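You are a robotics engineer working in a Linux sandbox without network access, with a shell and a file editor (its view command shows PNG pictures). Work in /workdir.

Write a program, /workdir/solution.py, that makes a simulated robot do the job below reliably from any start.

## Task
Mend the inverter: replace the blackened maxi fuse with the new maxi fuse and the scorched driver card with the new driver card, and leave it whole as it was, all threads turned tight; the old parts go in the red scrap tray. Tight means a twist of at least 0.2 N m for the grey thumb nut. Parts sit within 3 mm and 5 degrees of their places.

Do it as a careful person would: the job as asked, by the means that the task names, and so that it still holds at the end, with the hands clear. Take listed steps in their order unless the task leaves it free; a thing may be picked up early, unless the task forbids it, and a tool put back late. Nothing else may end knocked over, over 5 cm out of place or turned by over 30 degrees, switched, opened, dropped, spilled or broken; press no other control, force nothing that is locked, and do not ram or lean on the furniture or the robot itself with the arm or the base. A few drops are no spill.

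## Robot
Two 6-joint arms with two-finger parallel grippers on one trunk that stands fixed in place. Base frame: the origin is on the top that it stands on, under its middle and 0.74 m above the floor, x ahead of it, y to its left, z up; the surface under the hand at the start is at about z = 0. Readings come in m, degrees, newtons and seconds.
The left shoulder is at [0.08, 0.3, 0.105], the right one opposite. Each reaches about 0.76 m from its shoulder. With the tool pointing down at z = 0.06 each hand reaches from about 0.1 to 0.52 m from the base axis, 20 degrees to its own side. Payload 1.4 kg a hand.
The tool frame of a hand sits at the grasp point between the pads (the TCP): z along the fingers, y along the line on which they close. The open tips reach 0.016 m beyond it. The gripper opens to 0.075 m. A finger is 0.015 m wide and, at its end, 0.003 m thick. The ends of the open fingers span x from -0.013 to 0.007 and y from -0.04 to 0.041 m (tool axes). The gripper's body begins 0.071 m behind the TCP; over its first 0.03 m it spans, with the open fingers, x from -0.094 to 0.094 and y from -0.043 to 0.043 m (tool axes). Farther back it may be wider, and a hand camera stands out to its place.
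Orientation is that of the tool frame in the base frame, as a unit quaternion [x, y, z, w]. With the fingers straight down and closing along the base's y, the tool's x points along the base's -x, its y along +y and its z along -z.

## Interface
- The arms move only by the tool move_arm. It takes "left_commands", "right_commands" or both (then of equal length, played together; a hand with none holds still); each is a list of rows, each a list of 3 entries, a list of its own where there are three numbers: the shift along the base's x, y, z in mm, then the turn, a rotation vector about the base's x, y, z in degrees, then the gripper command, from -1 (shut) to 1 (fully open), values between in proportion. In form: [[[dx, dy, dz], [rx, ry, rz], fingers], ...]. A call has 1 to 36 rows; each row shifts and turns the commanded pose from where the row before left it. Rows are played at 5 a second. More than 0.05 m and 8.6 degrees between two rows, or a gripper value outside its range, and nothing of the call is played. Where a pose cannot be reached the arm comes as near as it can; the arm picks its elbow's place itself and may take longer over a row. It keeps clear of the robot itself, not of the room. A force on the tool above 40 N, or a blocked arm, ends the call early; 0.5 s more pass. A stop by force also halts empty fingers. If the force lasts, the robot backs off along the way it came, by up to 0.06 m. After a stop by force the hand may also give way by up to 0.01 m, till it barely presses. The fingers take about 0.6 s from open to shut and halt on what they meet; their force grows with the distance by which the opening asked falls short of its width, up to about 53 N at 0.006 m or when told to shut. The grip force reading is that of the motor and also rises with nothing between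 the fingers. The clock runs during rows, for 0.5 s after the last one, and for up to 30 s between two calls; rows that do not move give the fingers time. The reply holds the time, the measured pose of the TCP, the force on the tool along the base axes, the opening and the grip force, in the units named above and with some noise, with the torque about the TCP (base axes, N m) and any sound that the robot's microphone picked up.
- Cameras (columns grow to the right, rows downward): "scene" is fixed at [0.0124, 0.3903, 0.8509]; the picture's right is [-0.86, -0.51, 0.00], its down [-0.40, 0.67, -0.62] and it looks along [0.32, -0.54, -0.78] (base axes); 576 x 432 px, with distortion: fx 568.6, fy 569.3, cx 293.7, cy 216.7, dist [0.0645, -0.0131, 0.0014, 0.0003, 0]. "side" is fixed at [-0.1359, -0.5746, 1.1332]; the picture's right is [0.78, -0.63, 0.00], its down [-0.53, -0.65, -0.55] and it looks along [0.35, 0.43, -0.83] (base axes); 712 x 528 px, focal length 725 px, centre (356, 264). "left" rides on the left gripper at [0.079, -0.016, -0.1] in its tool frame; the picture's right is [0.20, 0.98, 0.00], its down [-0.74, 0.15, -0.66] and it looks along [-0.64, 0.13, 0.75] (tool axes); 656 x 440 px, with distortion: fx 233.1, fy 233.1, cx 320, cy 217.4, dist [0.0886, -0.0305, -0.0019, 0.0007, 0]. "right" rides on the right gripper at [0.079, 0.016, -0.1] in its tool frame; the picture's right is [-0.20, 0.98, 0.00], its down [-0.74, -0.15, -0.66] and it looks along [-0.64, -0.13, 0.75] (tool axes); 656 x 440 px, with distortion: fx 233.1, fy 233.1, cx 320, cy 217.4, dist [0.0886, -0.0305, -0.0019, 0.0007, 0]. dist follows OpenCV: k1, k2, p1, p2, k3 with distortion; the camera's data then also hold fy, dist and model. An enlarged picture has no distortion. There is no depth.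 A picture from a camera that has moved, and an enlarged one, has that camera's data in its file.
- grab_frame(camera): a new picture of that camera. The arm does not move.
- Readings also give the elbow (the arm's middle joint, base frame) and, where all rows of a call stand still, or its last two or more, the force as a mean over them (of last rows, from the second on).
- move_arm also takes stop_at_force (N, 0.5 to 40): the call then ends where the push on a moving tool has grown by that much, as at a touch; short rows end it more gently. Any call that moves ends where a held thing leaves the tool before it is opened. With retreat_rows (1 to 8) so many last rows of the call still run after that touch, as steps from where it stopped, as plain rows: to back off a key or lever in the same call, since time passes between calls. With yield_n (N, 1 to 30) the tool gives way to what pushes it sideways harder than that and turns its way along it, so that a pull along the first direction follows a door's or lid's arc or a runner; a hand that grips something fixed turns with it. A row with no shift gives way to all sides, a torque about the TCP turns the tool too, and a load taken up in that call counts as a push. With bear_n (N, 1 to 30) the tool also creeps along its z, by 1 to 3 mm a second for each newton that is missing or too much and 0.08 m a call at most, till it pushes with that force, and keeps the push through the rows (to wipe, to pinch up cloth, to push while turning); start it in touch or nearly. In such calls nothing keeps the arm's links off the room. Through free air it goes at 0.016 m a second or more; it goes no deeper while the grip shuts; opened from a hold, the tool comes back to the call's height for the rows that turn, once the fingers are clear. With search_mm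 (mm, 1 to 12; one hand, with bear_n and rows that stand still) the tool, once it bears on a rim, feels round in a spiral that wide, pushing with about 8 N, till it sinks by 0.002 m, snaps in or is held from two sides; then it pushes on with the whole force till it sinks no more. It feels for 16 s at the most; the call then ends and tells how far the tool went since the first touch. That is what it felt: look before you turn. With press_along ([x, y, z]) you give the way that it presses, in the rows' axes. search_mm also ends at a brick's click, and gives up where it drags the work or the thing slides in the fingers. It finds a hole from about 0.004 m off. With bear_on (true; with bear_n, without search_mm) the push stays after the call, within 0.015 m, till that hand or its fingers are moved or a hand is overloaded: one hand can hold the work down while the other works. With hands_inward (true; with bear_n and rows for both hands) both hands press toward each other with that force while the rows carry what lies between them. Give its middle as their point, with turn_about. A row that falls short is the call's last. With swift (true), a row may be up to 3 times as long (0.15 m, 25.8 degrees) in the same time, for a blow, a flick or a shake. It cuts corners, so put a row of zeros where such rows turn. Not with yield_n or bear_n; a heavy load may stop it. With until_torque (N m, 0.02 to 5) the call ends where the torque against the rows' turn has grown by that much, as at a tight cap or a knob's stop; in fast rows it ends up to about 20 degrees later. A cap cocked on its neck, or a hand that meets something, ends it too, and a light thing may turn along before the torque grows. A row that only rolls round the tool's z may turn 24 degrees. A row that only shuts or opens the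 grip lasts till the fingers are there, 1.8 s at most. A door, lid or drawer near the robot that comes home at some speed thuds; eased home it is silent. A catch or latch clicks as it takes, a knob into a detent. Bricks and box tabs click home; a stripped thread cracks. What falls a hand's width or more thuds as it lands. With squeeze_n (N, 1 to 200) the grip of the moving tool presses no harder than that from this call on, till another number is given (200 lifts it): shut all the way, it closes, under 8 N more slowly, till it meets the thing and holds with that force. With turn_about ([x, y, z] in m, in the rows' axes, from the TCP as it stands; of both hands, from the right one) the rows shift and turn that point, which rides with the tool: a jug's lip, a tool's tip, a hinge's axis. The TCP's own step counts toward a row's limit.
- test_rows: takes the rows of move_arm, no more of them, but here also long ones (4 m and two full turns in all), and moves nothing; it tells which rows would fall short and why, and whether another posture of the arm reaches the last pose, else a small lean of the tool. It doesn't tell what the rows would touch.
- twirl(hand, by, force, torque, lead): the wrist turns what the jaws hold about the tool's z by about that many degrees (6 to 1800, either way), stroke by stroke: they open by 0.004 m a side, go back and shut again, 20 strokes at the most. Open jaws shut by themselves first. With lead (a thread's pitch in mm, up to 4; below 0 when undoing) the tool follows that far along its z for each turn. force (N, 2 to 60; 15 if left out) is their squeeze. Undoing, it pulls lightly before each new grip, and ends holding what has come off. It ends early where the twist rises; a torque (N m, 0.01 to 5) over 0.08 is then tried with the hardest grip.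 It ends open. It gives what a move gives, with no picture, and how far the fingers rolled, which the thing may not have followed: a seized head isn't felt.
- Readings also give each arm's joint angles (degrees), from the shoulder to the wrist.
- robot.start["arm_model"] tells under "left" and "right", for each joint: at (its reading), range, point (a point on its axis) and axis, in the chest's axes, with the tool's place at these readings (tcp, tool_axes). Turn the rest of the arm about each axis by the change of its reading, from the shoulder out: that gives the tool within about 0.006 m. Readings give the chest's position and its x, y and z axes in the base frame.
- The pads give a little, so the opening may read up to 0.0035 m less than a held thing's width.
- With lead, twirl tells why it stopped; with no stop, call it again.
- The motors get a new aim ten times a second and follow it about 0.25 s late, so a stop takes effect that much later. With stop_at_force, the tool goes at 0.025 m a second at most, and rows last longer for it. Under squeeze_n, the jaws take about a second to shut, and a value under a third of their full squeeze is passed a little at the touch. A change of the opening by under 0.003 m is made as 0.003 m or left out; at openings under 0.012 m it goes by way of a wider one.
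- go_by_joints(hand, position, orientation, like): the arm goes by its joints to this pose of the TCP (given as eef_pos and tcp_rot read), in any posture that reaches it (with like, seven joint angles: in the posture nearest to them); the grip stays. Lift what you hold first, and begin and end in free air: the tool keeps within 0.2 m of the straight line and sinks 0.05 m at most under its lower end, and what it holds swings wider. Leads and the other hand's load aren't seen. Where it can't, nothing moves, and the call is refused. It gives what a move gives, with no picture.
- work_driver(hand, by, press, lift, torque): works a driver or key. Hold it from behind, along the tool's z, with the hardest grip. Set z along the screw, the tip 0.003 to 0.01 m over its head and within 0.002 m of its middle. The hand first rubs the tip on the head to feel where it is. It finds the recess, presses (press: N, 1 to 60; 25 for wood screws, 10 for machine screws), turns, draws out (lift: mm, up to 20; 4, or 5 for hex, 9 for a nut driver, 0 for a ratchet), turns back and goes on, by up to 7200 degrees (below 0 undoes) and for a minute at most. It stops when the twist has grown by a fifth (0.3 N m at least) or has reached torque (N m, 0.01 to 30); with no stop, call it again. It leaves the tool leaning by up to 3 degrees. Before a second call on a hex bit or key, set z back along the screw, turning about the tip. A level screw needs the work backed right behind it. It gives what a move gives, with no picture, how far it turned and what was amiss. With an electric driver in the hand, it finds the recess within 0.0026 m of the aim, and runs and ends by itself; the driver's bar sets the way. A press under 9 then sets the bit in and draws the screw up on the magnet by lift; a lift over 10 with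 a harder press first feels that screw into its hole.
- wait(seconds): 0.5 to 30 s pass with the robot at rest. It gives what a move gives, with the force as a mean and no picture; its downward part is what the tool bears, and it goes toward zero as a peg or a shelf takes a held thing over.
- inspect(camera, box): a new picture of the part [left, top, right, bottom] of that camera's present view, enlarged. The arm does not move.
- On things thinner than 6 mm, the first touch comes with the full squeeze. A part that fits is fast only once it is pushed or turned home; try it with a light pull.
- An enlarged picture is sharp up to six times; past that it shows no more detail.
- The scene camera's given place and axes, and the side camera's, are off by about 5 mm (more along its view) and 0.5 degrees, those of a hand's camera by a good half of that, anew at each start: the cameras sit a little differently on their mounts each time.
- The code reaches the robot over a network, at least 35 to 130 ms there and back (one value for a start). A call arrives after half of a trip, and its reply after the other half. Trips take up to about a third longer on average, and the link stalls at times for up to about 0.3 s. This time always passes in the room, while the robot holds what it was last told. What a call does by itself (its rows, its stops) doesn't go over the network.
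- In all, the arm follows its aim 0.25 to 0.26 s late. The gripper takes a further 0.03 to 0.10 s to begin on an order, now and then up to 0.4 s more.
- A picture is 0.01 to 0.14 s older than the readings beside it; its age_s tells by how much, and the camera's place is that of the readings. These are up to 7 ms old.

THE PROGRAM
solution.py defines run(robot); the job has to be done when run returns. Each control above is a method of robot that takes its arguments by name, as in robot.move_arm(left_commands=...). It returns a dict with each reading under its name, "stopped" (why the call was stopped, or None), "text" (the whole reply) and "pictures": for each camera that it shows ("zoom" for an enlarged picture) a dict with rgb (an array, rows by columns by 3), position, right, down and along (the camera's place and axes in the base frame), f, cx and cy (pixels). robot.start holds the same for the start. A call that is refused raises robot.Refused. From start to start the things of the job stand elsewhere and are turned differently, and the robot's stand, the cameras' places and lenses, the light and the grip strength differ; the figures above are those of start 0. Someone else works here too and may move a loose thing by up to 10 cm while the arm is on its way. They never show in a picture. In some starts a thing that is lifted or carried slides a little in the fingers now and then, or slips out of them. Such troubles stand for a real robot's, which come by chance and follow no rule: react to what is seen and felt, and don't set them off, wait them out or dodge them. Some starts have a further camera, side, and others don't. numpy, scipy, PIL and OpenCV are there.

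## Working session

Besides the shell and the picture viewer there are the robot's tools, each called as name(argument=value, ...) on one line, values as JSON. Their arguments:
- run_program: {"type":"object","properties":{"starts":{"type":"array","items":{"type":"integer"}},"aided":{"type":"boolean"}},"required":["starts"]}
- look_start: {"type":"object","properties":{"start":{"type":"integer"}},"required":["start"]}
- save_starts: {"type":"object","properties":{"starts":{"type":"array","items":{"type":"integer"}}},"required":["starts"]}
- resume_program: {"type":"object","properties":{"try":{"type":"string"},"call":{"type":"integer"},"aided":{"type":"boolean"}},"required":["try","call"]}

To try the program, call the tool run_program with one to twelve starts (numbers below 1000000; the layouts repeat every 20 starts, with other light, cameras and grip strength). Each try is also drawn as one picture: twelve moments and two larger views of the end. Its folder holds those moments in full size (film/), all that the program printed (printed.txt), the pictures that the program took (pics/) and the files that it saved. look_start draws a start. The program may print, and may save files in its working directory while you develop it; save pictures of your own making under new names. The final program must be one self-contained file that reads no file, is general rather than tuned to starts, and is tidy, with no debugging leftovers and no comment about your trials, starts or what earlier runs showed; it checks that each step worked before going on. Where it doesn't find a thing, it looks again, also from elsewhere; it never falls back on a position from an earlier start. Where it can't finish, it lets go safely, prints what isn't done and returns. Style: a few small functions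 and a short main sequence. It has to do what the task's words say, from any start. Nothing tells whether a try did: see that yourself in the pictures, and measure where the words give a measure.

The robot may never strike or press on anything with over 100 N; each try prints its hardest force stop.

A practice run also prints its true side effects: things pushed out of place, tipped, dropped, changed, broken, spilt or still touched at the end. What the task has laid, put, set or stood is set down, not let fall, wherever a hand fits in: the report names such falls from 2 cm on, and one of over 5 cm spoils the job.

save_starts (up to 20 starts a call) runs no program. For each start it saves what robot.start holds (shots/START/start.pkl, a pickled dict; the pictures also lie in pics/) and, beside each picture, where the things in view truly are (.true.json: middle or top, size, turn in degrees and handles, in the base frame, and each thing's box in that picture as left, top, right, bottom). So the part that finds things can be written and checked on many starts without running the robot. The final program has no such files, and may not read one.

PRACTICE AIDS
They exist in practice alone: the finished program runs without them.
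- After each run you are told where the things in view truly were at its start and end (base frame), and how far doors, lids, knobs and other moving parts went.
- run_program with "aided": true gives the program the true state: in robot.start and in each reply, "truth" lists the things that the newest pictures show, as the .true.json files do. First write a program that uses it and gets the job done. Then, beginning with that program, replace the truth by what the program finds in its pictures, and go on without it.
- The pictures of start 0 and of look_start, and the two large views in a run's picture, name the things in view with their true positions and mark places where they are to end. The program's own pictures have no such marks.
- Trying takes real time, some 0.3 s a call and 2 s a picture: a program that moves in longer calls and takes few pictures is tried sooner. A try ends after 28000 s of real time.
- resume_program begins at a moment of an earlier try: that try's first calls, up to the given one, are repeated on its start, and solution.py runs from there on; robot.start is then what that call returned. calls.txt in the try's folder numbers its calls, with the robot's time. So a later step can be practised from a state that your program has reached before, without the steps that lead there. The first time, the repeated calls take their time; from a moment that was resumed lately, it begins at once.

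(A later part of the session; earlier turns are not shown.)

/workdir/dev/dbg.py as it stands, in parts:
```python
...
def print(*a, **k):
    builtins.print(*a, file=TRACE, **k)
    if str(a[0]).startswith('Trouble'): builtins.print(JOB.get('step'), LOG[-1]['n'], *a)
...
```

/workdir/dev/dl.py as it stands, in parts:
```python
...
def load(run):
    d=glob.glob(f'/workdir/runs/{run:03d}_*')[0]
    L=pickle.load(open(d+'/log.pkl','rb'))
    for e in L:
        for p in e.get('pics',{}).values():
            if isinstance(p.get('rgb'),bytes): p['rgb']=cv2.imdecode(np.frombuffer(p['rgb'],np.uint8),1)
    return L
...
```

run_program(starts=[40,41,44,45,46,47,51,52,53,54,55,56], aided=true)

```text
start 40: the program ran to its end; ended at 1882 s after 1265 calls; force stops 0; side effects: none; picture: runs/030_start40/film.png
truly, at the start (base frame, m): inverter guard middle [0.325, 0.0, 0.069], turned -90.0 degrees; inverter cover middle [0.325, 0.0, 0.067], turned -90.0 degrees; new maxi fuse middle [0.237, -0.144, 0.013], turned -103.0 degrees; new driver card middle [0.181, -0.296, 0.007], turned 58.0 degrees; grey thumb nut middle [0.274, 0.086, 0.088], turned -90.0 degrees; grey thumb nut middle [0.376, 0.086, 0.088], turned -90.0 degrees; grey thumb nut middle [0.273, -0.086, 0.088], turned -90.0 degrees; grey thumb nut middle [0.376, -0.086, 0.088], turned -90.0 degrees; inv scrap top [0.395, -0.187, 0.012], turned 138.0 degrees; red scrap tray middle [0.395, -0.187, 0.021], turned 138.0 degrees; inverter chassis middle [0.325, 0.006, 0.048], turned -90.0 degrees; repair kit board middle [0.375, 0.0, 0.011], turned -90.0 degrees; inverter leaflet middle [0.646, -0.037, 0.133], turned -91.0 degrees
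truly, at the end (base frame, m): inverter guard middle [0.325, 0.0, 0.069], turned -90.0 degrees; inverter cover middle [0.325, -0.001, 0.067], turned -90.0 degrees; new maxi fuse middle [0.301, 0.03, 0.038], turned -90.0 degrees; new driver card middle [0.303, -0.024, 0.041], turned -90.0 degrees; grey thumb nut middle [0.274, 0.086, 0.088], turned -52.0 degrees; grey thumb nut middle [0.377, 0.086, 0.088], turned -94.0 degrees; grey thumb nut middle [0.273, -0.087, 0.088], turned -67.0 degrees; grey thumb nut middle [0.376, -0.087, 0.088], turned -59.0 degrees; blackened maxi fuse middle [0.416, -0.219, 0.017], turned 3.0 degrees; scorched driver card middle [0.374, -0.18, 0.016], turned -175.0 degrees; inv scrap top [0.395, -0.187, 0.012], turned 138.0 degrees; inverter chassis middle [0.325, 0.006, 0.048], turned -90.0 degrees; red scrap tray middle [0.395, -0.187, 0.021], turned 138.0 degrees; repair kit board middle [0.375, 0.0, 0.011], turned -90.0 degrees
done 1265 1881.6 cpu 52

start 41: the program ran to its end; ended at 2399 s after 1644 calls; force stops 0; side effects: none; picture: runs/030_start41/film.png
truly, at the start (base frame, m): inverter guard middle [0.325, -0.05, 0.069], turned -90.0 degrees; inverter cover middle [0.325, -0.05, 0.067], turned -90.0 degrees; new maxi fuse middle [0.29, -0.186, 0.013], turned 96.0 degrees; new driver card middle [0.261, -0.348, 0.012], turned -106.0 degrees; grey thumb nut middle [0.274, 0.036, 0.088], turned -90.0 degrees; grey thumb nut middle [0.376, 0.036, 0.088], turned -90.0 degrees; grey thumb nut middle [0.273, -0.136, 0.088], turned -90.0 degrees; grey thumb nut middle [0.376, -0.136, 0.088], turned -90.0 degrees; inv scrap top [0.409, -0.252, 0.012], turned 118.0 degrees; red scrap tray middle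 [0.409, -0.252, 0.021], turned 118.0 degrees; repair kit board middle [0.375, -0.05, 0.011], turned -90.0 degrees; inverter chassis middle [0.325, -0.044, 0.048], turned -90.0 degrees; inverter leaflet middle [0.643, -0.05, 0.133], turned -90.0 degrees
truly, at the end (base frame, m): inverter guard middle [0.328, -0.053, 0.07], turned -90.0 degrees; inverter cover middle [0.328, -0.053, 0.068], turned -90.0 degrees; new driver card middle [0.306, -0.077, 0.042], turned -90.0 degrees; grey thumb nut middle [0.277, 0.034, 0.088], turned -32.0 degrees; grey thumb nut middle [0.38, 0.034, 0.088], turned 179.0 degrees; grey thumb nut middle [0.276, -0.139, 0.091], turned -126.0 degrees; grey thumb nut middle [0.379, -0.139, 0.091], turned -76.0 degrees; blackened maxi fuse middle [0.444, -0.285, 0.017], turned 53.0 degrees; scorched driver card middle [0.398, -0.234, 0.016], turned 170.0 degrees; inv scrap top [0.411, -0.255, 0.012], turned 118.0 degrees; inverter chassis middle [0.328, -0.047, 0.049], turned -90.0 degrees; red scrap tray middle [0.411, -0.255, 0.021], turned 118.0 degrees; repair kit board middle [0.377, -0.053, 0.011], turned -90.0 degrees
15 1307 Trouble: a nut does not come tight.
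16 1454 Trouble: the right arm was stopped on its way.
done 1644 2398.8 cpu 51

start 44: the program ran to its end; ended at 1913 s after 1223 calls; force stops 0; side effects: none; picture: runs/030_start44/film.png
truly, at the start (base frame, m): inverter guard middle [0.325, 0.1, 0.069], turned -90.0 degrees; inverter cover middle [0.325, 0.1, 0.067], turned -90.0 degrees; new maxi fuse middle [0.151, -0.108, 0.005], turned -124.0 degrees; new driver card middle [0.128, -0.208, 0.004], turned 93.0 degrees; grey thumb nut middle [0.274, 0.186, 0.088], turned -90.0 degrees; grey thumb nut middle [0.376, 0.186, 0.088], turned -90.0 degrees; grey thumb nut middle [0.273, 0.014, 0.088], turned -90.0 degrees; grey thumb nut middle [0.376, 0.014, 0.088], turned -90.0 degrees; inv scrap top [0.349, -0.088, 0.012], turned -126.0 degrees; inverter chassis middle [0.325, 0.106, 0.048], turned -90.0 degrees; repair kit board middle [0.375, 0.1, 0.011], turned -90.0 degrees; red scrap tray middle [0.349, -0.088, 0.021], turned -126.0 degrees; inverter leaflet middle [0.643, 0.1, 0.133], turned -90.0 degrees
truly, at the end (base frame, m): inverter guard middle [0.325, 0.1, 0.069], turned -90.0 degrees; inverter cover middle [0.325, 0.1, 0.067], turned -90.0 degrees; new maxi fuse middle [0.301, 0.13, 0.038], turned -90.0 degrees; new driver card middle [0.303, 0.076, 0.041], turned -90.0 degrees; grey thumb nut middle [0.273, 0.187, 0.088], turned -119.0 degrees; grey thumb nut middle [0.376, 0.187, 0.088], turned -55.0 degrees; grey thumb nut middle [0.273, 0.014, 0.088], turned -71.0 degrees; grey thumb nut middle [0.376, 0.014, 0.088], turned -53.0 degrees; blackened maxi fuse middle [0.369, -0.06, 0.017], turned -44.0 degrees; scorched driver card middle [0.336, -0.101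, 0.016], turned -125.0 degrees; inv scrap top [0.349, -0.088, 0.012], turned -126.0 degrees; red scrap tray middle [0.349, -0.088, 0.021], turned -126.0 degrees; inverter chassis middle [0.325, 0.107, 0.048], turned -90.0 degrees; repair kit board middle [0.375, 0.1, 0.011], turned -90.0 degrees
9 497 Trouble: the fingers have missed the new fuse.
done 1223 1913.3 cpu 52

start 45: the program ran to its end; ended at 1016 s after 736 calls; force stops 0; side effects: none; picture: runs/030_start45/film.png
truly, at the start (base frame, m): inverter guard middle [0.325, 0.05, 0.069], turned -90.0 degrees; inverter cover middle [0.325, 0.05, 0.067], turned -90.0 degrees; new maxi fuse middle [0.123, -0.098, 0.005], turned 88.0 degrees; new driver card middle [0.234, -0.247, 0.012], turned 167.0 degrees; grey thumb nut middle [0.274, 0.136, 0.088], turned -90.0 degrees; grey thumb nut middle [0.376, 0.136, 0.088], turned -90.0 degrees; grey thumb nut middle [0.273, -0.036, 0.088], turned -90.0 degrees; grey thumb nut middle [0.376, -0.036, 0.088], turned -90.0 degrees; inv scrap top [0.357, -0.165, 0.012], turned -90.0 degrees; red scrap tray middle [0.357, -0.165, 0.021], turned -90.0 degrees; inverter chassis middle [0.325, 0.056, 0.048], turned -90.0 degrees; repair kit board middle [0.375, 0.05, 0.011], turned -90.0 degrees; inverter leaflet middle [0.643, 0.05, 0.133], turned -90.0 degrees
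truly, at the end (base frame, m): inverter guard middle [0.325, 0.05, 0.069], turned -90.0 degrees; inverter cover middle [0.311, 0.295, 0.045], turned -91.0 degrees; new maxi fuse middle [0.123, -0.098, 0.005], turned 88.0 degrees; new driver card middle [0.234, -0.247, 0.012], turned 167.0 degrees; grey thumb nut middle [0.443, 0.134, 0.017], turned -103.0 degrees; grey thumb nut middle [0.439, 0.081, 0.017], turned -140.0 degrees; grey thumb nut middle [0.444, -0.032, 0.017], turned -138.0 degrees; grey thumb nut middle [0.44, -0.09, 0.017], turned -141.0 degrees; blackened maxi fuse middle [0.301, 0.08, 0.038], turned -90.0 degrees; scorched driver card middle [0.303, 0.026, 0.041], turned -90.0 degrees; inv scrap top [0.357, -0.165, 0.012], turned -90.0 degrees; inverter chassis middle [0.325, 0.056, 0.048], turned -90.0 degrees; red scrap tray middle [0.357, -0.165, 0.021], turned -90.0 degrees; repair kit board middle [0.375, 0.05, 0.011], turned -90.0 degrees
7 444 Trouble: the guard is not to be seen.
7 502 Trouble: the guard is not to be seen.
7 560 Trouble: the guard is not to be seen.
7 618 Trouble: the guard is not to be seen.
7 676 Trouble: the guard is not to be seen.
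7 734 Trouble: the guard is not to be seen.
FAILED step 7 call 736 Failed('gave up')

start 46: the program ran to its end; ended at 1869 s after 1235 calls; force stops 0; side effects: none; picture: runs/030_start46/film.png
truly, at the start (base frame, m): inverter guard middle [0.325, 0.1, 0.069], turned -90.0 degrees; inverter cover middle [0.325, 0.1, 0.067], turned -90.0 degrees; new maxi fuse middle [0.206, -0.112, 0.012], turned -56.0 degrees; new driver card middle [0.288, -0.212, 0.012], turned -163.0 degrees; grey thumb nut middle [0.274, 0.186, 0.088], turned -90.0 degrees; grey thumb nut middle [0.376, 0.186, 0.088], turned -90.0 degrees; grey thumb nut middle [0.273, 0.014, 0.088], turned -90.0 degrees; grey thumb nut middle [0.376, 0.014, 0.088], turned -90.0 degrees; inv scrap top [0.357, -0.115, 0.012], turned -90.0 degrees; red scrap tray middle [0.357, -0.115, 0.021], turned -90.0 degrees; inverter chassis middle [0.325, 0.106, 0.048], turned -90.0 degrees; repair kit board middle [0.375, 0.1, 0.011], turned -90.0 degrees; inverter leaflet middle [0.643, 0.1, 0.133], turned -90.0 degrees
truly, at the end (base frame, m): inverter guard middle [0.325, 0.1, 0.069], turned -90.0 degrees; inverter cover middle [0.325, 0.1, 0.067], turned -90.0 degrees; new maxi fuse middle [0.301, 0.13, 0.038], turned -90.0 degrees; new driver card middle [0.303, 0.076, 0.041], turned -90.0 degrees; grey thumb nut middle [0.274, 0.187, 0.088], turned 28.0 degrees; grey thumb nut middle [0.377, 0.186, 0.088], turned -74.0 degrees; grey thumb nut middle [0.273, 0.014, 0.088], turned -51.0 degrees; grey thumb nut middle [0.376, 0.013, 0.088], turned 118.0 degrees; blackened maxi fuse middle [0.365, -0.076, 0.017], turned -49.0 degrees; scorched driver card middle [0.361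, -0.147, 0.016], turned -168.0 degrees; inv scrap top [0.357, -0.115, 0.012], turned -90.0 degrees; red scrap tray middle [0.357, -0.115, 0.021], turned -90.0 degrees; inverter chassis middle [0.325, 0.107, 0.048], turned -90.0 degrees; repair kit board middle [0.375, 0.1, 0.011], turned -90.0 degrees
5 430 Trouble: the left arm was stopped on its way.
done 1235 1868.9 cpu 46

start 47: the program ran to its end; ended at 2276 s after 1564 calls; force stops 0; side effects: none; picture: runs/030_start47/film.png
truly, at the start (base frame, m): inverter guard middle [0.325, 0.05, 0.069], turned -90.0 degrees; inverter cover middle [0.325, 0.05, 0.067], turned -90.0 degrees; new maxi fuse middle [0.118, -0.082, 0.005], turned 138.0 degrees; new driver card middle [0.315, -0.181, 0.012], turned -63.0 degrees; grey thumb nut middle [0.274, 0.136, 0.088], turned -90.0 degrees; grey thumb nut middle [0.376, 0.136, 0.088], turned -90.0 degrees; grey thumb nut middle [0.273, -0.036, 0.088], turned -90.0 degrees; grey thumb nut middle [0.376, -0.036, 0.088], turned -90.0 degrees; inv scrap top [0.402, -0.156, 0.012], turned 82.0 degrees; red scrap tray middle [0.402, -0.156, 0.021], turned 82.0 degrees; inverter chassis middle [0.325, 0.056, 0.048], turned -90.0 degrees; repair kit board middle [0.375, 0.05, 0.011], turned -90.0 degrees; inverter leaflet middle [0.644, 0.067, 0.133], turned -90.0 degrees
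truly, at the end (base frame, m): inverter guard middle [0.324, 0.047, 0.069], turned -90.0 degrees; inverter cover middle [0.325, 0.047, 0.067], turned -90.0 degrees; new maxi fuse middle [0.3, 0.077, 0.038], turned -90.0 degrees; new driver card middle [0.302, 0.023, 0.041], turned -90.0 degrees; grey thumb nut middle [0.273, 0.133, 0.088], turned -21.0 degrees; grey thumb nut middle [0.376, 0.133, 0.088], turned 72.0 degrees; grey thumb nut middle [0.273, -0.04, 0.088], turned -65.0 degrees; grey thumb nut middle [0.376, -0.04, 0.088], turned 78.0 degrees; blackened maxi fuse middle [0.409, -0.138, 0.017], turned -63.0 degrees; scorched driver card middle [0.398, -0.193, 0.016], turned 180.0 degrees; inv scrap top [0.402, -0.159, 0.012], turned 82.0 degrees; red scrap tray middle [0.402, -0.159, 0.021], turned 82.0 degrees; inverter chassis middle [0.324, 0.053, 0.048], turned -90.0 degrees; repair kit board middle [0.375, 0.047, 0.011], turned -90.0 degrees
17 1497 Trouble: a nut does not come tight.
17 1515 Trouble: the right arm was stopped on its way.
17 1534 Trouble: the right arm was stopped on its way.
done 1564 2275.7 cpu 46

start 51: the program ran to its end; ended at 1825 s after 1209 calls; force stops 0; side effects: none; picture: runs/030_start51/film.png
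truly, at the start (base frame, m): inverter guard middle [0.325, 0.05, 0.069], turned -90.0 degrees; inverter cover middle [0.325, 0.05, 0.067], turned -90.0 degrees; new maxi fuse middle [0.292, -0.115, 0.013], turned -19.0 degrees; new driver card middle [0.232, -0.176, 0.013], turned -116.0 degrees; grey thumb nut middle [0.274, 0.136, 0.088], turned -90.0 degrees; grey thumb nut middle [0.376, 0.136, 0.088], turned -90.0 degrees; grey thumb nut middle [0.274, -0.036, 0.088], turned -90.0 degrees; grey thumb nut middle [0.376, -0.036, 0.088], turned -90.0 degrees; inv scrap top [0.408, -0.125, 0.012], turned 22.0 degrees; red scrap tray middle [0.408, -0.125, 0.021], turned 22.0 degrees; inverter chassis middle [0.325, 0.056, 0.048], turned -90.0 degrees; repair kit board middle [0.375, 0.05, 0.011], turned -90.0 degrees; inverter leaflet middle [0.643, 0.05, 0.133], turned -90.0 degrees
truly, at the end (base frame, m): inverter guard middle [0.326, 0.049, 0.069], turned -90.0 degrees; inverter cover middle [0.325, 0.05, 0.067], turned -90.0 degrees; new maxi fuse middle [0.301, 0.08, 0.037], turned -90.0 degrees; new driver card middle [0.303, 0.026, 0.041], turned -90.0 degrees; grey thumb nut middle [0.274, 0.136, 0.088], turned -66.0 degrees; grey thumb nut middle [0.377, 0.136, 0.088], turned -58.0 degrees; grey thumb nut middle [0.274, -0.037, 0.088], turned -42.0 degrees; grey thumb nut middle [0.377, -0.037, 0.088], turned -75.0 degrees; blackened maxi fuse middle [0.427, -0.14, 0.017], turned -24.0 degrees; scorched driver card middle [0.388, -0.144, 0.018], turned -169.0 degrees; inv scrap top [0.408, -0.125, 0.012], turned 22.0 degrees; inverter chassis middle [0.325, 0.056, 0.048], turned -90.0 degrees; repair kit board middle [0.375, 0.05, 0.011], turned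 -90.0 degrees; red scrap tray middle [0.408, -0.125, 0.021], turned 22.0 degrees
done 1209 1824.5 cpu 51

start 52: the program ran to its end; ended at 1704 s after 1107 calls; force stops 0; side effects: none; picture: runs/030_start52/film.png
truly, at the start (base frame, m): inverter guard middle [0.325, 0.0, 0.069], turned -90.0 degrees; inverter cover middle [0.325, 0.0, 0.067], turned -90.0 degrees; new maxi fuse middle [0.219, -0.121, 0.013], turned -131.0 degrees; new driver card middle [0.282, -0.303, 0.012], turned 90.0 degrees; grey thumb nut middle [0.274, 0.086, 0.088], turned -90.0 degrees; grey thumb nut middle [0.376, 0.086, 0.088], turned -90.0 degrees; grey thumb nut middle [0.273, -0.086, 0.088], turned -90.0 degrees; grey thumb nut middle [0.376, -0.086, 0.088], turned -90.0 degrees; inv scrap top [0.357, -0.215, 0.012], turned -90.0 degrees; red scrap tray middle [0.357, -0.215, 0.021], turned -90.0 degrees; inverter chassis middle [0.325, 0.006, 0.048], turned -90.0 degrees; repair kit board middle [0.375, 0.0, 0.011], turned -90.0 degrees; inverter leaflet middle [0.643, 0.0, 0.133], turned -90.0 degrees
truly, at the end (base frame, m): inverter guard middle [0.326, 0.0, 0.069], turned -90.0 degrees; inverter cover middle [0.326, 0.0, 0.067], turned -90.0 degrees; new maxi fuse middle [0.301, 0.03, 0.037], turned -90.0 degrees; new driver card middle [0.303, -0.024, 0.041], turned -90.0 degrees; grey thumb nut middle [0.274, 0.087, 0.088], turned -51.0 degrees; grey thumb nut middle [0.377, 0.087, 0.088], turned -160.0 degrees; grey thumb nut middle [0.274, -0.086, 0.088], turned -55.0 degrees; grey thumb nut middle [0.377, -0.086, 0.088], turned -51.0 degrees; scorched driver card middle [0.354, -0.251, 0.016], turned 173.0 degrees; inv scrap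 top [0.357, -0.215, 0.012], turned -90.0 degrees; red scrap tray middle [0.357, -0.215, 0.021], turned -90.0 degrees; inverter chassis middle [0.325, 0.007, 0.048], turned -90.0 degrees; repair kit board middle [0.375, 0.0, 0.011], turned -90.0 degrees
done 1107 1703.7 cpu 40

start 53: the program ran to its end; ended at 1849 s after 1191 calls; force stops 0; side effects: none; picture: runs/030_start53/film.png
truly, at the start (base frame, m): inverter guard middle [0.325, 0.0, 0.069], turned -90.0 degrees; inverter cover middle [0.325, 0.0, 0.067], turned -90.0 degrees; new maxi fuse middle [0.141, -0.161, 0.005], turned -22.0 degrees; new driver card middle [0.199, -0.272, 0.008], turned -100.0 degrees; grey thumb nut middle [0.274, 0.086, 0.088], turned -90.0 degrees; grey thumb nut middle [0.376, 0.086, 0.088], turned -90.0 degrees; grey thumb nut middle [0.273, -0.086, 0.088], turned -90.0 degrees; grey thumb nut middle [0.376, -0.086, 0.088], turned -90.0 degrees; inv scrap top [0.367, -0.193, 0.012], turned 152.0 degrees; red scrap tray middle [0.367, -0.193, 0.021], turned 152.0 degrees; inverter chassis middle [0.325, 0.006, 0.048], turned -90.0 degrees; repair kit board middle [0.375, 0.0, 0.011], turned -90.0 degrees; inverter leaflet middle [0.643, 0.0, 0.133], turned -90.0 degrees
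truly, at the end (base frame, m): inverter guard middle [0.325, 0.0, 0.069], turned -90.0 degrees; inverter cover middle [0.325, 0.0, 0.067], turned -90.0 degrees; new maxi fuse middle [0.301, 0.03, 0.038], turned -90.0 degrees; new driver card middle [0.303, -0.024, 0.041], turned -90.0 degrees; grey thumb nut middle [0.274, 0.086, 0.088], turned -44.0 degrees; grey thumb nut middle [0.377, 0.086, 0.088], turned -71.0 degrees; grey thumb nut middle [0.274, -0.087, 0.088], turned -49.0 degrees; grey thumb nut middle [0.377, -0.087, 0.088], turned -43.0 degrees; blackened maxi fuse middle [0.335, -0.186, 0.017], turned -29.0 degrees; scorched driver card middle [0.393, -0.214, 0.016], turned 180.0 degrees; inv scrap top [0.367, -0.193, 0.012], turned 152.0 degrees; red scrap tray middle [0.367, -0.193, 0.021], turned 152.0 degrees; inverter chassis middle [0.325, 0.006, 0.048], turned -90.0 degrees; repair kit board middle [0.375, 0.0, 0.011], turned -90.0 degrees
9 503 Trouble: the right arm was stopped on its way.
done 1191 1848.5 cpu 49

start 54: the program ran to its end; ended at 1967 s after 1225 calls; force stops 0; side effects: none; picture: runs/030_start54/film.png
truly, at the start (base frame, m): inverter guard middle [0.275, 0.1, 0.069], turned -90.0 degrees; inverter cover middle [0.275, 0.1, 0.067], turned -90.0 degrees; new maxi fuse middle [0.168, -0.057, 0.013], turned -101.0 degrees; new driver card middle [0.263, -0.146, 0.012], turned -111.0 degrees; grey thumb nut middle [0.224, 0.186, 0.088], turned -90.0 degrees; grey thumb nut middle [0.326, 0.186, 0.088], turned -90.0 degrees; grey thumb nut middle [0.223, 0.014, 0.088], turned -90.0 degrees; grey thumb nut middle [0.326, 0.014, 0.088], turned -90.0 degrees; inv scrap top [0.355, -0.102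, 0.012], turned -177.0 degrees; red scrap tray middle [0.355, -0.102, 0.021], turned -177.0 degrees; repair kit board middle [0.325, 0.1, 0.011], turned -90.0 degrees; inverter chassis middle [0.275, 0.106, 0.048], turned -90.0 degrees; inverter leaflet middle [0.593, 0.1, 0.133], turned -90.0 degrees
truly, at the end (base frame, m): inverter guard middle [0.275, 0.101, 0.069], turned -90.0 degrees; inverter cover middle [0.275, 0.1, 0.067], turned -90.0 degrees; new maxi fuse middle [0.251, 0.13, 0.038], turned -90.0 degrees; new driver card middle [0.253, 0.077, 0.041], turned -90.0 degrees; grey thumb nut middle [0.224, 0.187, 0.088], turned -35.0 degrees; grey thumb nut middle [0.327, 0.187, 0.088], turned -54.0 degrees; grey thumb nut middle [0.34, -0.031, 0.017], turned -95.0 degrees; grey thumb nut middle [0.422, 0.045, 0.017], turned -111.0 degrees; blackened maxi fuse middle [0.317, -0.106, 0.017], turned -67.0 degrees; scorched driver card middle [0.389, -0.106, 0.016], turned -167.0 degrees; inv scrap top [0.355, -0.102, 0.012], turned -177.0 degrees; red scrap tray middle [0.355, -0.102, 0.021], turned -177.0 degrees; repair kit board middle [0.325, 0.1, 0.011], turned -90.0 degrees; inverter chassis middle [0.275, 0.107, 0.048], turned -90.0 degrees; inverter leaflet middle [0.593, 0.1, 0.133], turned -90.0 degrees
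16 1032 Trouble: the nut does not stay in its place.
16 1070 Trouble: the nut does not stay in its place.
16 1108 Trouble: the nut does not stay in its place.
16 1146 Trouble: the nut does not stay in its place.
16 1184 Trouble: the nut does not stay in its place.
16 1222 Trouble: the nut does not stay in its place.
FAILED step 16 call 1225 Failed('gave up')

start 55: the program ran to its end; ended at 1808 s after 1231 calls; force stops 0; side effects: none; picture: runs/030_start55/film.png
truly, at the start (base frame, m): inverter guard middle [0.325, 0.05, 0.069], turned -90.0 degrees; inverter cover middle [0.325, 0.05, 0.067], turned -90.0 degrees; new maxi fuse middle [0.185, -0.15, 0.005], turned 87.0 degrees; new driver card middle [0.225, -0.198, 0.012], turned 87.0 degrees; grey thumb nut middle [0.274, 0.136, 0.088], turned -90.0 degrees; grey thumb nut middle [0.376, 0.136, 0.088], turned -90.0 degrees; grey thumb nut middle [0.273, -0.036, 0.088], turned -90.0 degrees; grey thumb nut middle [0.376, -0.036, 0.088], turned -90.0 degrees; inv scrap top [0.373, -0.132, 0.012], turned -165.0 degrees; red scrap tray middle [0.373, -0.132, 0.021], turned -165.0 degrees; inverter chassis middle [0.325, 0.056, 0.048], turned -90.0 degrees; repair kit board middle [0.375, 0.05, 0.011], turned -90.0 degrees; inverter leaflet middle [0.643, 0.05, 0.133], turned -90.0 degrees
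truly, at the end (base frame, m): inverter guard middle [0.325, 0.05, 0.069], turned -91.0 degrees; inverter cover middle [0.325, 0.049, 0.067], turned -90.0 degrees; new maxi fuse middle [0.301, 0.079, 0.037], turned -90.0 degrees; new driver card middle [0.303, 0.026, 0.041], turned -90.0 degrees; grey thumb nut middle [0.274, 0.136, 0.088], turned -46.0 degrees; grey thumb nut middle [0.377, 0.136, 0.088], turned -39.0 degrees; grey thumb nut middle [0.273, -0.037, 0.088], turned -48.0 degrees; grey thumb nut middle [0.376, -0.037, 0.088], turned -89.0 degrees; blackened maxi fuse middle [0.403, -0.122, 0.017], turned -77.0 degrees; scorched driver card middle [0.345, -0.151, 0.016], turned -164.0 degrees; inv scrap top [0.373, -0.132, 0.012], turned -165.0 degrees; inverter chassis middle [0.325, 0.056, 0.048], turned -90.0 degrees; red scrap tray middle [0.373, -0.132, 0.021], turned -165.0 degrees; repair kit board middle [0.375, 0.05, 0.011], turned -90.0 degrees
done 1231 1807.9 cpu 46

start 56: the program ran to its end; ended at 2182 s after 1740 calls; force stops 1, the hardest at 40 N; side effects: inv card is still touched; picture: runs/030_start56/film.png
truly, at the start (base frame, m): inverter guard middle [0.325, 0.05, 0.069], turned -90.0 degrees; inverter cover middle [0.325, 0.05, 0.067], turned -90.0 degrees; new maxi fuse middle [0.233, -0.125, 0.013], turned -112.0 degrees; new driver card middle [0.261, -0.286, 0.012], turned -164.0 degrees; grey thumb nut middle [0.274, 0.136, 0.088], turned -90.0 degrees; grey thumb nut middle [0.376, 0.136, 0.088], turned -90.0 degrees; grey thumb nut middle [0.273, -0.036, 0.088], turned -90.0 degrees; grey thumb nut middle [0.376, -0.036, 0.088], turned -90.0 degrees; inv scrap top [0.413, -0.146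, 0.012], turned 146.0 degrees; red scrap tray middle [0.413, -0.146, 0.021], turned 146.0 degrees; inverter chassis middle [0.325, 0.056, 0.048], turned -90.0 degrees; repair kit board middle [0.375, 0.05, 0.011], turned -90.0 degrees; inverter leaflet middle [0.643, 0.05, 0.133], turned -90.0 degrees
truly, at the end (base frame, m): inverter guard middle [0.461, 0.295, 0.022], turned -90.0 degrees; inverter cover middle [0.308, 0.296, 0.045], turned -91.0 degrees; new maxi fuse middle [0.301, 0.08, 0.037], turned -90.0 degrees; new driver card middle [0.303, 0.035, 0.114], turned -91.0 degrees; grey thumb nut middle [0.441, 0.135, 0.017], turned -102.0 degrees; grey thumb nut middle [0.44, 0.081, 0.017], turned -140.0 degrees; grey thumb nut middle [0.443, -0.035, 0.017], turned -137.0 degrees; grey thumb nut middle [0.443, 0.02, 0.017], turned 177.0 degrees; blackened maxi fuse middle [0.406, -0.123, 0.017], turned -73.0 degrees; scorched driver card middle [0.429, -0.148, 0.016], turned -144.0 degrees; inv scrap top [0.413, -0.146, 0.012], turned 146.0 degrees; inverter chassis middle [0.325, 0.056, 0.048], turned -90.0 degrees; repair kit board middle [0.375, 0.05, 0.011], turned -90.0 degrees; red scrap tray middle [0.413, -0.146, 0.021], turned 146.0 degrees; inverter leaflet middle [0.643, 0.05, 0.133], turned -90.0 degrees
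11 826 Trouble: the new card does not go in.
11 977 Trouble: the new card does not go in.
11 1126 Trouble: the new card does not go in.
11 1315 Trouble: the new card does not go in.
11 1518 Trouble: the new card does not go in.
11 1737 Trouble: the new card does not go in.
FAILED step 11 call 1740 Failed('gave up')
```

```bash
cd /workdir && cat dev/tr.sh && grep -n "mark\|Trouble" runs/030_start41/trace.txt | tail -32 | cut -c1-150
```

```text
#!/bin/bash
# usage: tr.sh RUN from to [width] : trace lines between two call numbers
awk -v a=$2 -v b=$3 '{n=$1+0; if($1=="====")n=$3+0; if(n>0)c=n; if(c>=a&&c<=b)print}' /workdir/runs/$1/trace.txt | sed 's/ lag \[[^]]*\]//; s/  */ /g; s/\[ /[/g; s/np.float64//g; s/move_arm //; s/hand out of reach, approached as far as the arm can/OOR/' | cut -c1-${4:-170}
180:==== mark 292 step 5 take a nut off t=454
229:==== mark 368 step 6 take the cover off t=582
249:==== mark 394 step 7 take the guard off t=618
268:==== mark 419 step 8 scrap the old fuse t=651
296:==== mark 457 discard t=706
313:==== mark 478 step 9 fit the new fuse t=731
324:==== mark 487 hand_over t=749
343:==== mark 516 plug t=791
392:==== mark 573 step 10 scrap the old card t=857
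418:==== mark 604 discard t=900
435:==== mark 622 step 11 fit the new card t=922
462:==== mark 652 hand_over t=969
481:==== mark 680 plug t=1010
560:==== mark 773 step 12 put the guard back t=1117
585:==== mark 810 step 13 put the cover back t=1163
610:==== mark 850 step 14 screw a nut on t=1212
619:==== mark 860 start_thread t=1225
630:==== mark 882 tighten t=1259
681:==== mark 949 step 15 screw a nut on t=1373
690:==== mark 963 start_thread t=1390
702:==== mark 986 tighten t=1424
877:Trouble: a nut does not come tight.
879:==== mark 1310 tighten t=1886
914:==== mark 1349 step 16 screw a nut on t=1940
924:==== mark 1358 start_thread t=1954
935:==== mark 1376 tighten t=1984
987:Trouble: the right arm was stopped on its way.
989:==== mark 1457 tighten t=2116
1046:==== mark 1519 step 17 screw a nut on t=2200
1055:==== mark 1530 start_thread t=2214
1067:==== mark 1553 tighten t=2248
1134:==== mark 1643 end t=2395
```

View /workdir/runs/030_start41/film.png

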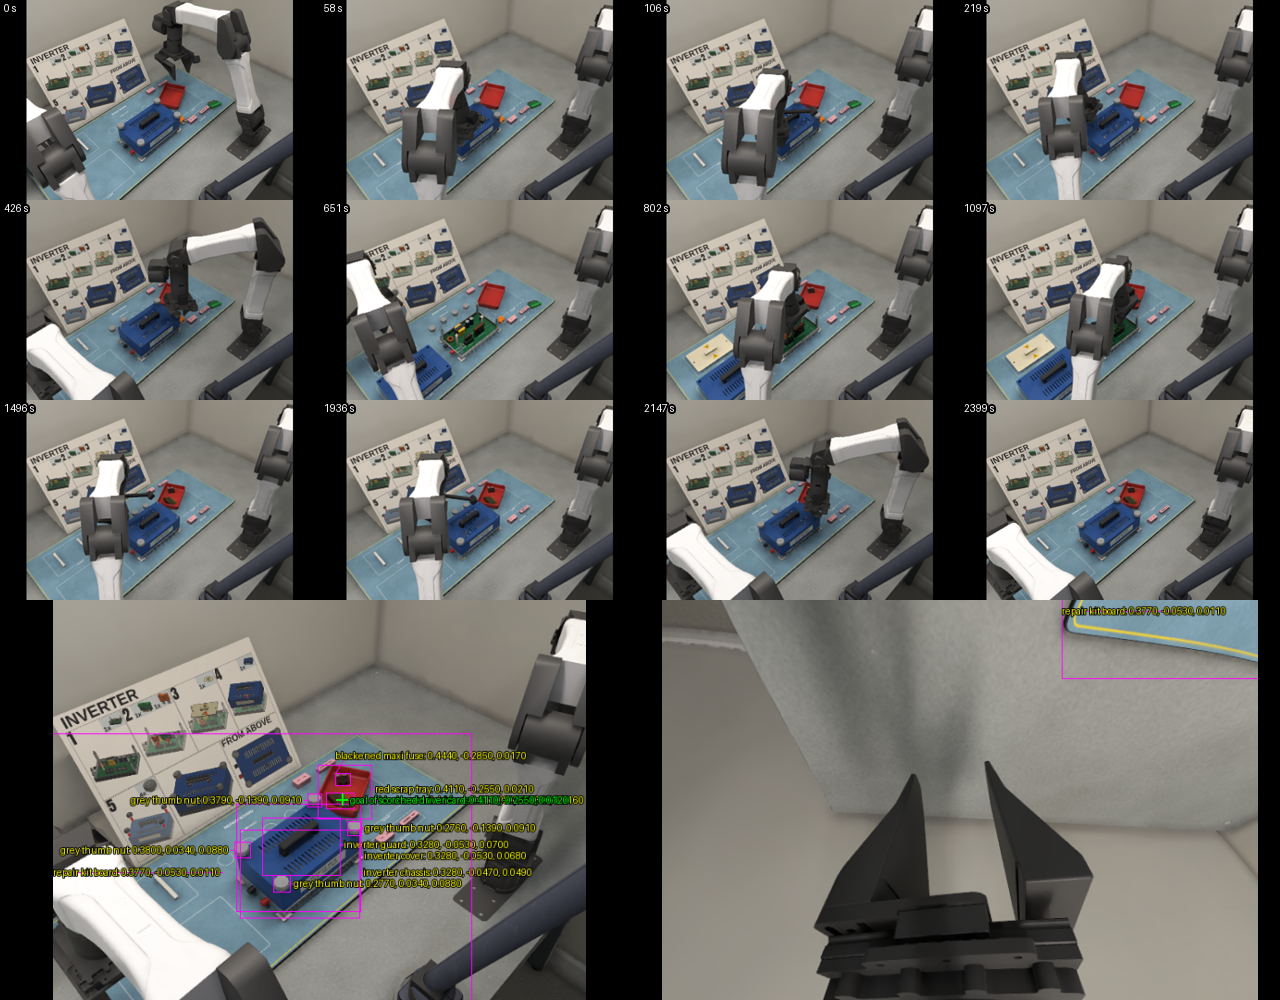

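```bash
cd /workdir && export PYTHONPATH=$PYTHONPATH:/workdir/dev && cat dev/tt.py && python3 - <<'E'
import pickle,numpy as np
L=pickle.load(open('runs/030_start41/log.pkl','rb'))
last={}
for e in L:
    for t in e.get('truth',[]):
        if t['name'] in ('inverter chassis','repair kit board'):
            v=np.r_[np.round(1000*np.array(t.get('centre',t.get('top'))),1),t['yaw'],t.get('tilt') or 0]
            if t['name'] not in last or abs(v-last[t['name']]).max()>.45:
                print(e['n'],t['name'],v); last[t['name']]=v
E
```

```text
import sys,glob,pickle,numpy as np
# usage: tt.py RUN name from to : truth of a thing in world mm
d=glob.glob(f'/workdir/runs/{sys.argv[1]}*')[0]; L=pickle.load(open(d+'/log.pkl','rb')); M=pickle.load(open(d+'/marks.pkl','rb'))
o=pickle.loads(M[max(M)])[2].get('origin',np.zeros(3)); last=None
for e in L:
    if int(sys.argv[3])<=e['n']<=int(sys.argv[4]):
        s=[(t['name'][-14:],np.round(1000*np.array(t.get('centre',t.get('top')))-o,0).astype(int).tolist(),round(t['yaw']),t.get('tilt')) for t in e.get('truth',[]) if sys.argv[2] in t['name']]
        if s and s!=last: print(e['n'],e['call'],*s); last=s
1 repair kit board [375. -50.  11. -90.   0.]
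1 inverter chassis [325. -44.  48. -90.   0.]
62 inverter chassis [325. -43.  48. -90.   0.]
877 inverter chassis [325. -44.  48. -90.   0.]
985 inverter chassis [325. -43.  48. -90.   0.]
1052 inverter chassis [329. -44.  52. -90.   5.]
1053 inverter chassis [329. -44.  53. -90.   6.]
1054 inverter chassis [333. -44.  57. -90.  11.]
1055 inverter chassis [333. -44.  58. -90.  12.]
1056 inverter chassis [334. -44.  58. -90.  12.]
1059 inverter chassis [334. -44.  58. -90.  13.]
1060 inverter chassis [328. -44.  52. -90.   5.]
1061 inverter chassis [326. -44.  49. -90.   1.]
1062 inverter chassis [326. -44.  49. -90.   2.]
1063 inverter chassis [329. -44.  53. -90.   6.]
1064 inverter chassis [330. -44.  53. -90.   7.]
1065 inverter chassis [330. -44.  54. -90.   8.]
1066 inverter chassis [331. -44.  55. -90.   9.]
1071 inverter chassis [326. -44.  49. -90.   2.]
1072 inverter chassis [325. -43.  49. -90.   1.]
1073 inverter chassis [326. -44.  49. -90.   2.]
1074 inverter chassis [330. -44.  53. -90.   7.]
1075 inverter chassis [330. -44.  54. -90.   7.]
1076 inverter chassis [331. -44.  54. -90.   8.]
1077 inverter chassis [331. -44.  55. -90.   8.]
1078 inverter chassis [331. -44.  55. -90.   9.]
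1082 inverter chassis [326. -44.  49. -91.   1.]
1083 repair kit board [375. -51.  11. -90.   0.]
1084 repair kit board [376. -51.  11. -90.   0.]
1087 inverter chassis [326. -44.  49. -91.   2.]
1090 inverter chassis [326. -44.  49. -90.   1.]
1091 inverter chassis [326. -44.  49. -90.   2.]
1092 inverter chassis [330. -44.  54. -90.   7.]
1093 inverter chassis [331. -44.  54. -90.   8.]
1094 inverter chassis [331. -44.  55. -90.   8.]
1095 inverter chassis [331. -44.  55. -90.   9.]
1097 inverter chassis [332. -44.  55. -90.   9.]
1099 inverter chassis [332. -45.  55. -90.   9.]
1100 inverter chassis [326. -44.  49. -91.   2.]
1108 inverter chassis [326. -44.  49. -90.   1.]
1109 inverter chassis [326. -44.  49. -91.   2.]
1110 inverter chassis [329. -44.  52. -90.   6.]
1111 inverter chassis [330. -44.  53. -90.   6.]
1112 inverter chassis [331. -45.  54. -90.   8.]
1113 inverter chassis [331. -45.  55. -90.   8.]
1115 inverter chassis [331. -45.  55. -90.   9.]
1117 inverter chassis [332. -45.  55. -90.   9.]
1118 inverter chassis [327. -44.  49. -91.   2.]
1126 inverter chassis [326. -44.  49. -90.   1.]
1127 inverter chassis [327. -44.  49. -91.   2.]
1128 inverter chassis [330. -45.  53. -90.   7.]
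1130 inverter chassis [331. -45.  54. -90.   8.]
1135 inverter chassis [331. -45.  55. -90.   8.]
1136 inverter chassis [327. -45.  49. -91.   2.]
1144 inverter chassis [326. -44.  49. -90.   1.]
1145 inverter chassis [327. -45.  49. -91.   2.]
1146 inverter chassis [330. -45.  53. -90.   6.]
1147 inverter chassis [330. -45.  53. -90.   7.]
1148 inverter chassis [331. -45.  55. -90.   8.]
1149 inverter chassis [332. -45.  55. -90.   9.]
1154 inverter chassis [327. -45.  49. -91.   2.]
1162 inverter chassis [326. -44.  49. -90.   1.]
1163 inverter chassis [327. -45.  49. -91.   2.]
1164 inverter chassis [330. -45.  52. -90.   6.]
1165 inverter chassis [330. -45.  53. -90.   6.]
1166 inverter chassis [331. -45.  54. -90.   7.]
1167 inverter chassis [331. -45.  54. -90.   8.]
1167 repair kit board [376. -52.  11. -90.   0.]
1168 inverter chassis [332. -45.  54. -90.   8.]
1170 inverter chassis [332. -45.  55. -90.   8.]
1172 inverter chassis [327. -45.  49. -91.   2.]
1180 inverter chassis [326. -45.  49. -90.   1.]
1181 inverter chassis [327. -45.  49. -91.   2.]
1182 inverter chassis [329. -45.  51. -90.   4.]
1183 inverter chassis [330. -45.  52. -90.   5.]
1184 inverter chassis [331. -46.  54. -90.   7.]
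1185 inverter chassis [331. -46.  54. -90.   8.]
1186 inverter chassis [332. -46.  54. -90.   8.]
1189 repair kit board [377. -52.  11. -90.   0.]
1190 inverter chassis [327. -45.  49. -91.   2.]
1198 inverter chassis [327. -45.  49. -91.   1.]
1199 inverter chassis [327. -45.  49. -91.   2.]
1200 inverter chassis [329. -45.  52. -90.   5.]
1201 inverter chassis [330. -46.  52. -90.   5.]
1202 inverter chassis [330. -46.  53. -90.   6.]
1203 inverter chassis [331. -46.  53. -90.   7.]
1204 inverter chassis [331. -46.  54. -90.   7.]
1207 inverter chassis [332. -46.  54. -90.   7.]
1208 inverter chassis [327. -45.  49. -91.   2.]
1209 inverter chassis [327. -46.  49. -91.   2.]
1216 inverter chassis [327. -45.  49. -90.   1.]
1217 inverter chassis [327. -46.  49. -91.   2.]
1218 inverter chassis [328. -46.  50. -90.   3.]
1219 inverter chassis [329. -46.  51. -90.   4.]
1220 inverter chassis [331. -46.  54. -90.   7.]
1221 inverter chassis [332. -46.  54. -90.   8.]
1226 inverter chassis [328. -46.  49. -91.   2.]
1234 inverter chassis [327. -45.  49. -91.   1.]
1235 inverter chassis [328. -46.  49. -91.   2.]
1236 inverter chassis [329. -46.  51. -90.   4.]
1237 inverter chassis [330. -46.  52. -90.   5.]
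1238 inverter chassis [332. -46.  54. -90.   7.]
1239 inverter chassis [332. -46.  54. -90.   8.]
1244 inverter chassis [328. -46.  49. -91.   2.]
1248 repair kit board [377. -53.  11. -90.   0.]
1252 inverter chassis [327. -45.  49. -91.   1.]
1253 inverter chassis [328. -46.  49. -91.   2.]
1254 inverter chassis [329. -46.  51. -90.   3.]
1255 inverter chassis [330. -46.  51. -90.   4.]
1256 inverter chassis [333. -46.  55. -90.   8.]
1257 inverter chassis [333. -46.  55. -90.   9.]
1262 inverter chassis [328. -46.  49. -91.   1.]
1265 inverter chassis [328. -46.  49. -91.   2.]
1270 inverter chassis [327. -45.  49. -90.   1.]
1271 inverter chassis [328. -46.  49. -91.   2.]
1272 inverter chassis [329. -46.  51. -90.   4.]
1273 inverter chassis [330. -46.  51. -90.   4.]
1274 inverter chassis [331. -46.  52. -90.   5.]
1275 inverter chassis [332. -46.  53. -90.   7.]
1276 inverter chassis [332. -47.  53. -90.   7.]
1278 inverter chassis [332. -47.  54. -90.   7.]
1280 inverter chassis [328. -46.  49. -91.   2.]
1288 inverter chassis [327. -46.  49. -91.   1.]
1289 inverter chassis [328. -46.  49. -91.   2.]
1290 inverter chassis [329. -46.  50. -90.   3.]
1291 inverter chassis [330. -47.  51. -90.   4.]
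1292 inverter chassis [330. -47.  52. -90.   5.]
1293 inverter chassis [331. -47.  52. -90.   5.]
1295 inverter chassis [331. -47.  53. -90.   6.]
1295 repair kit board [378. -53.  11. -90.   0.]
1296 inverter chassis [332. -47.  53. -90.   7.]
1298 inverter chassis [328. -47.  49. -91.   2.]
1306 inverter chassis [328. -46.  49. -91.   1.]
1307 inverter chassis [328. -47.  49. -91.   2.]
1319 inverter chassis [328. -46.  49. -91.   1.]
1321 inverter chassis [328. -47.  49. -91.   2.]
1324 inverter chassis [327. -46.  49. -91.   1.]
1330 inverter chassis [328. -46.  49. -91.   1.]
1332 inverter chassis [327. -46.  49. -90.   1.]
1333 inverter chassis [328. -47.  49. -91.   2.]
1336 inverter chassis [327. -46.  49. -90.   1.]
1339 inverter chassis [328. -46.  49. -90.   1.]
1340 inverter chassis [328. -46.  49. -91.   1.]
1381 inverter chassis [327. -46.  49. -90.   1.]
1382 inverter chassis [328. -47.  49. -91.   2.]
1389 inverter chassis [327. -46.  49. -90.   1.]
1390 inverter chassis [328. -47.  49. -91.   2.]
1394 inverter chassis [328. -47.  49. -91.   1.]
1395 inverter chassis [327. -46.  49. -91.   1.]
1396 inverter chassis [328. -47.  49. -91.   2.]
1401 inverter chassis [327. -46.  49. -91.   1.]
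1402 inverter chassis [328. -47.  49. -91.   2.]
1407 inverter chassis [327. -46.  49. -91.   1.]
1409 inverter chassis [328. -47.  49. -91.   2.]
1415 inverter chassis [328. -47.  49. -91.   1.]
1416 inverter chassis [327. -46.  49. -91.   1.]
1417 inverter chassis [328. -47.  49. -91.   2.]
1421 inverter chassis [328. -47.  49. -91.   1.]
1422 inverter chassis [327. -46.  49. -90.   1.]
1423 inverter chassis [328. -47.  49. -91.   2.]
1427 inverter chassis [328. -46.  49. -91.   1.]
1428 inverter chassis [327. -46.  49. -91.   1.]
1430 inverter chassis [328. -47.  49. -91.   2.]
1434 inverter chassis [328. -46.  49. -91.   1.]
1453 inverter chassis [327. -46.  49. -91.   1.]
1575 inverter chassis [327. -47.  49. -91.   1.]
1578 inverter chassis [327. -47.  49. -90.   1.]
1579 repair kit board [377. -53.  11. -90.   0.]
1584 inverter chassis [328. -47.  49. -90.   1.]
```

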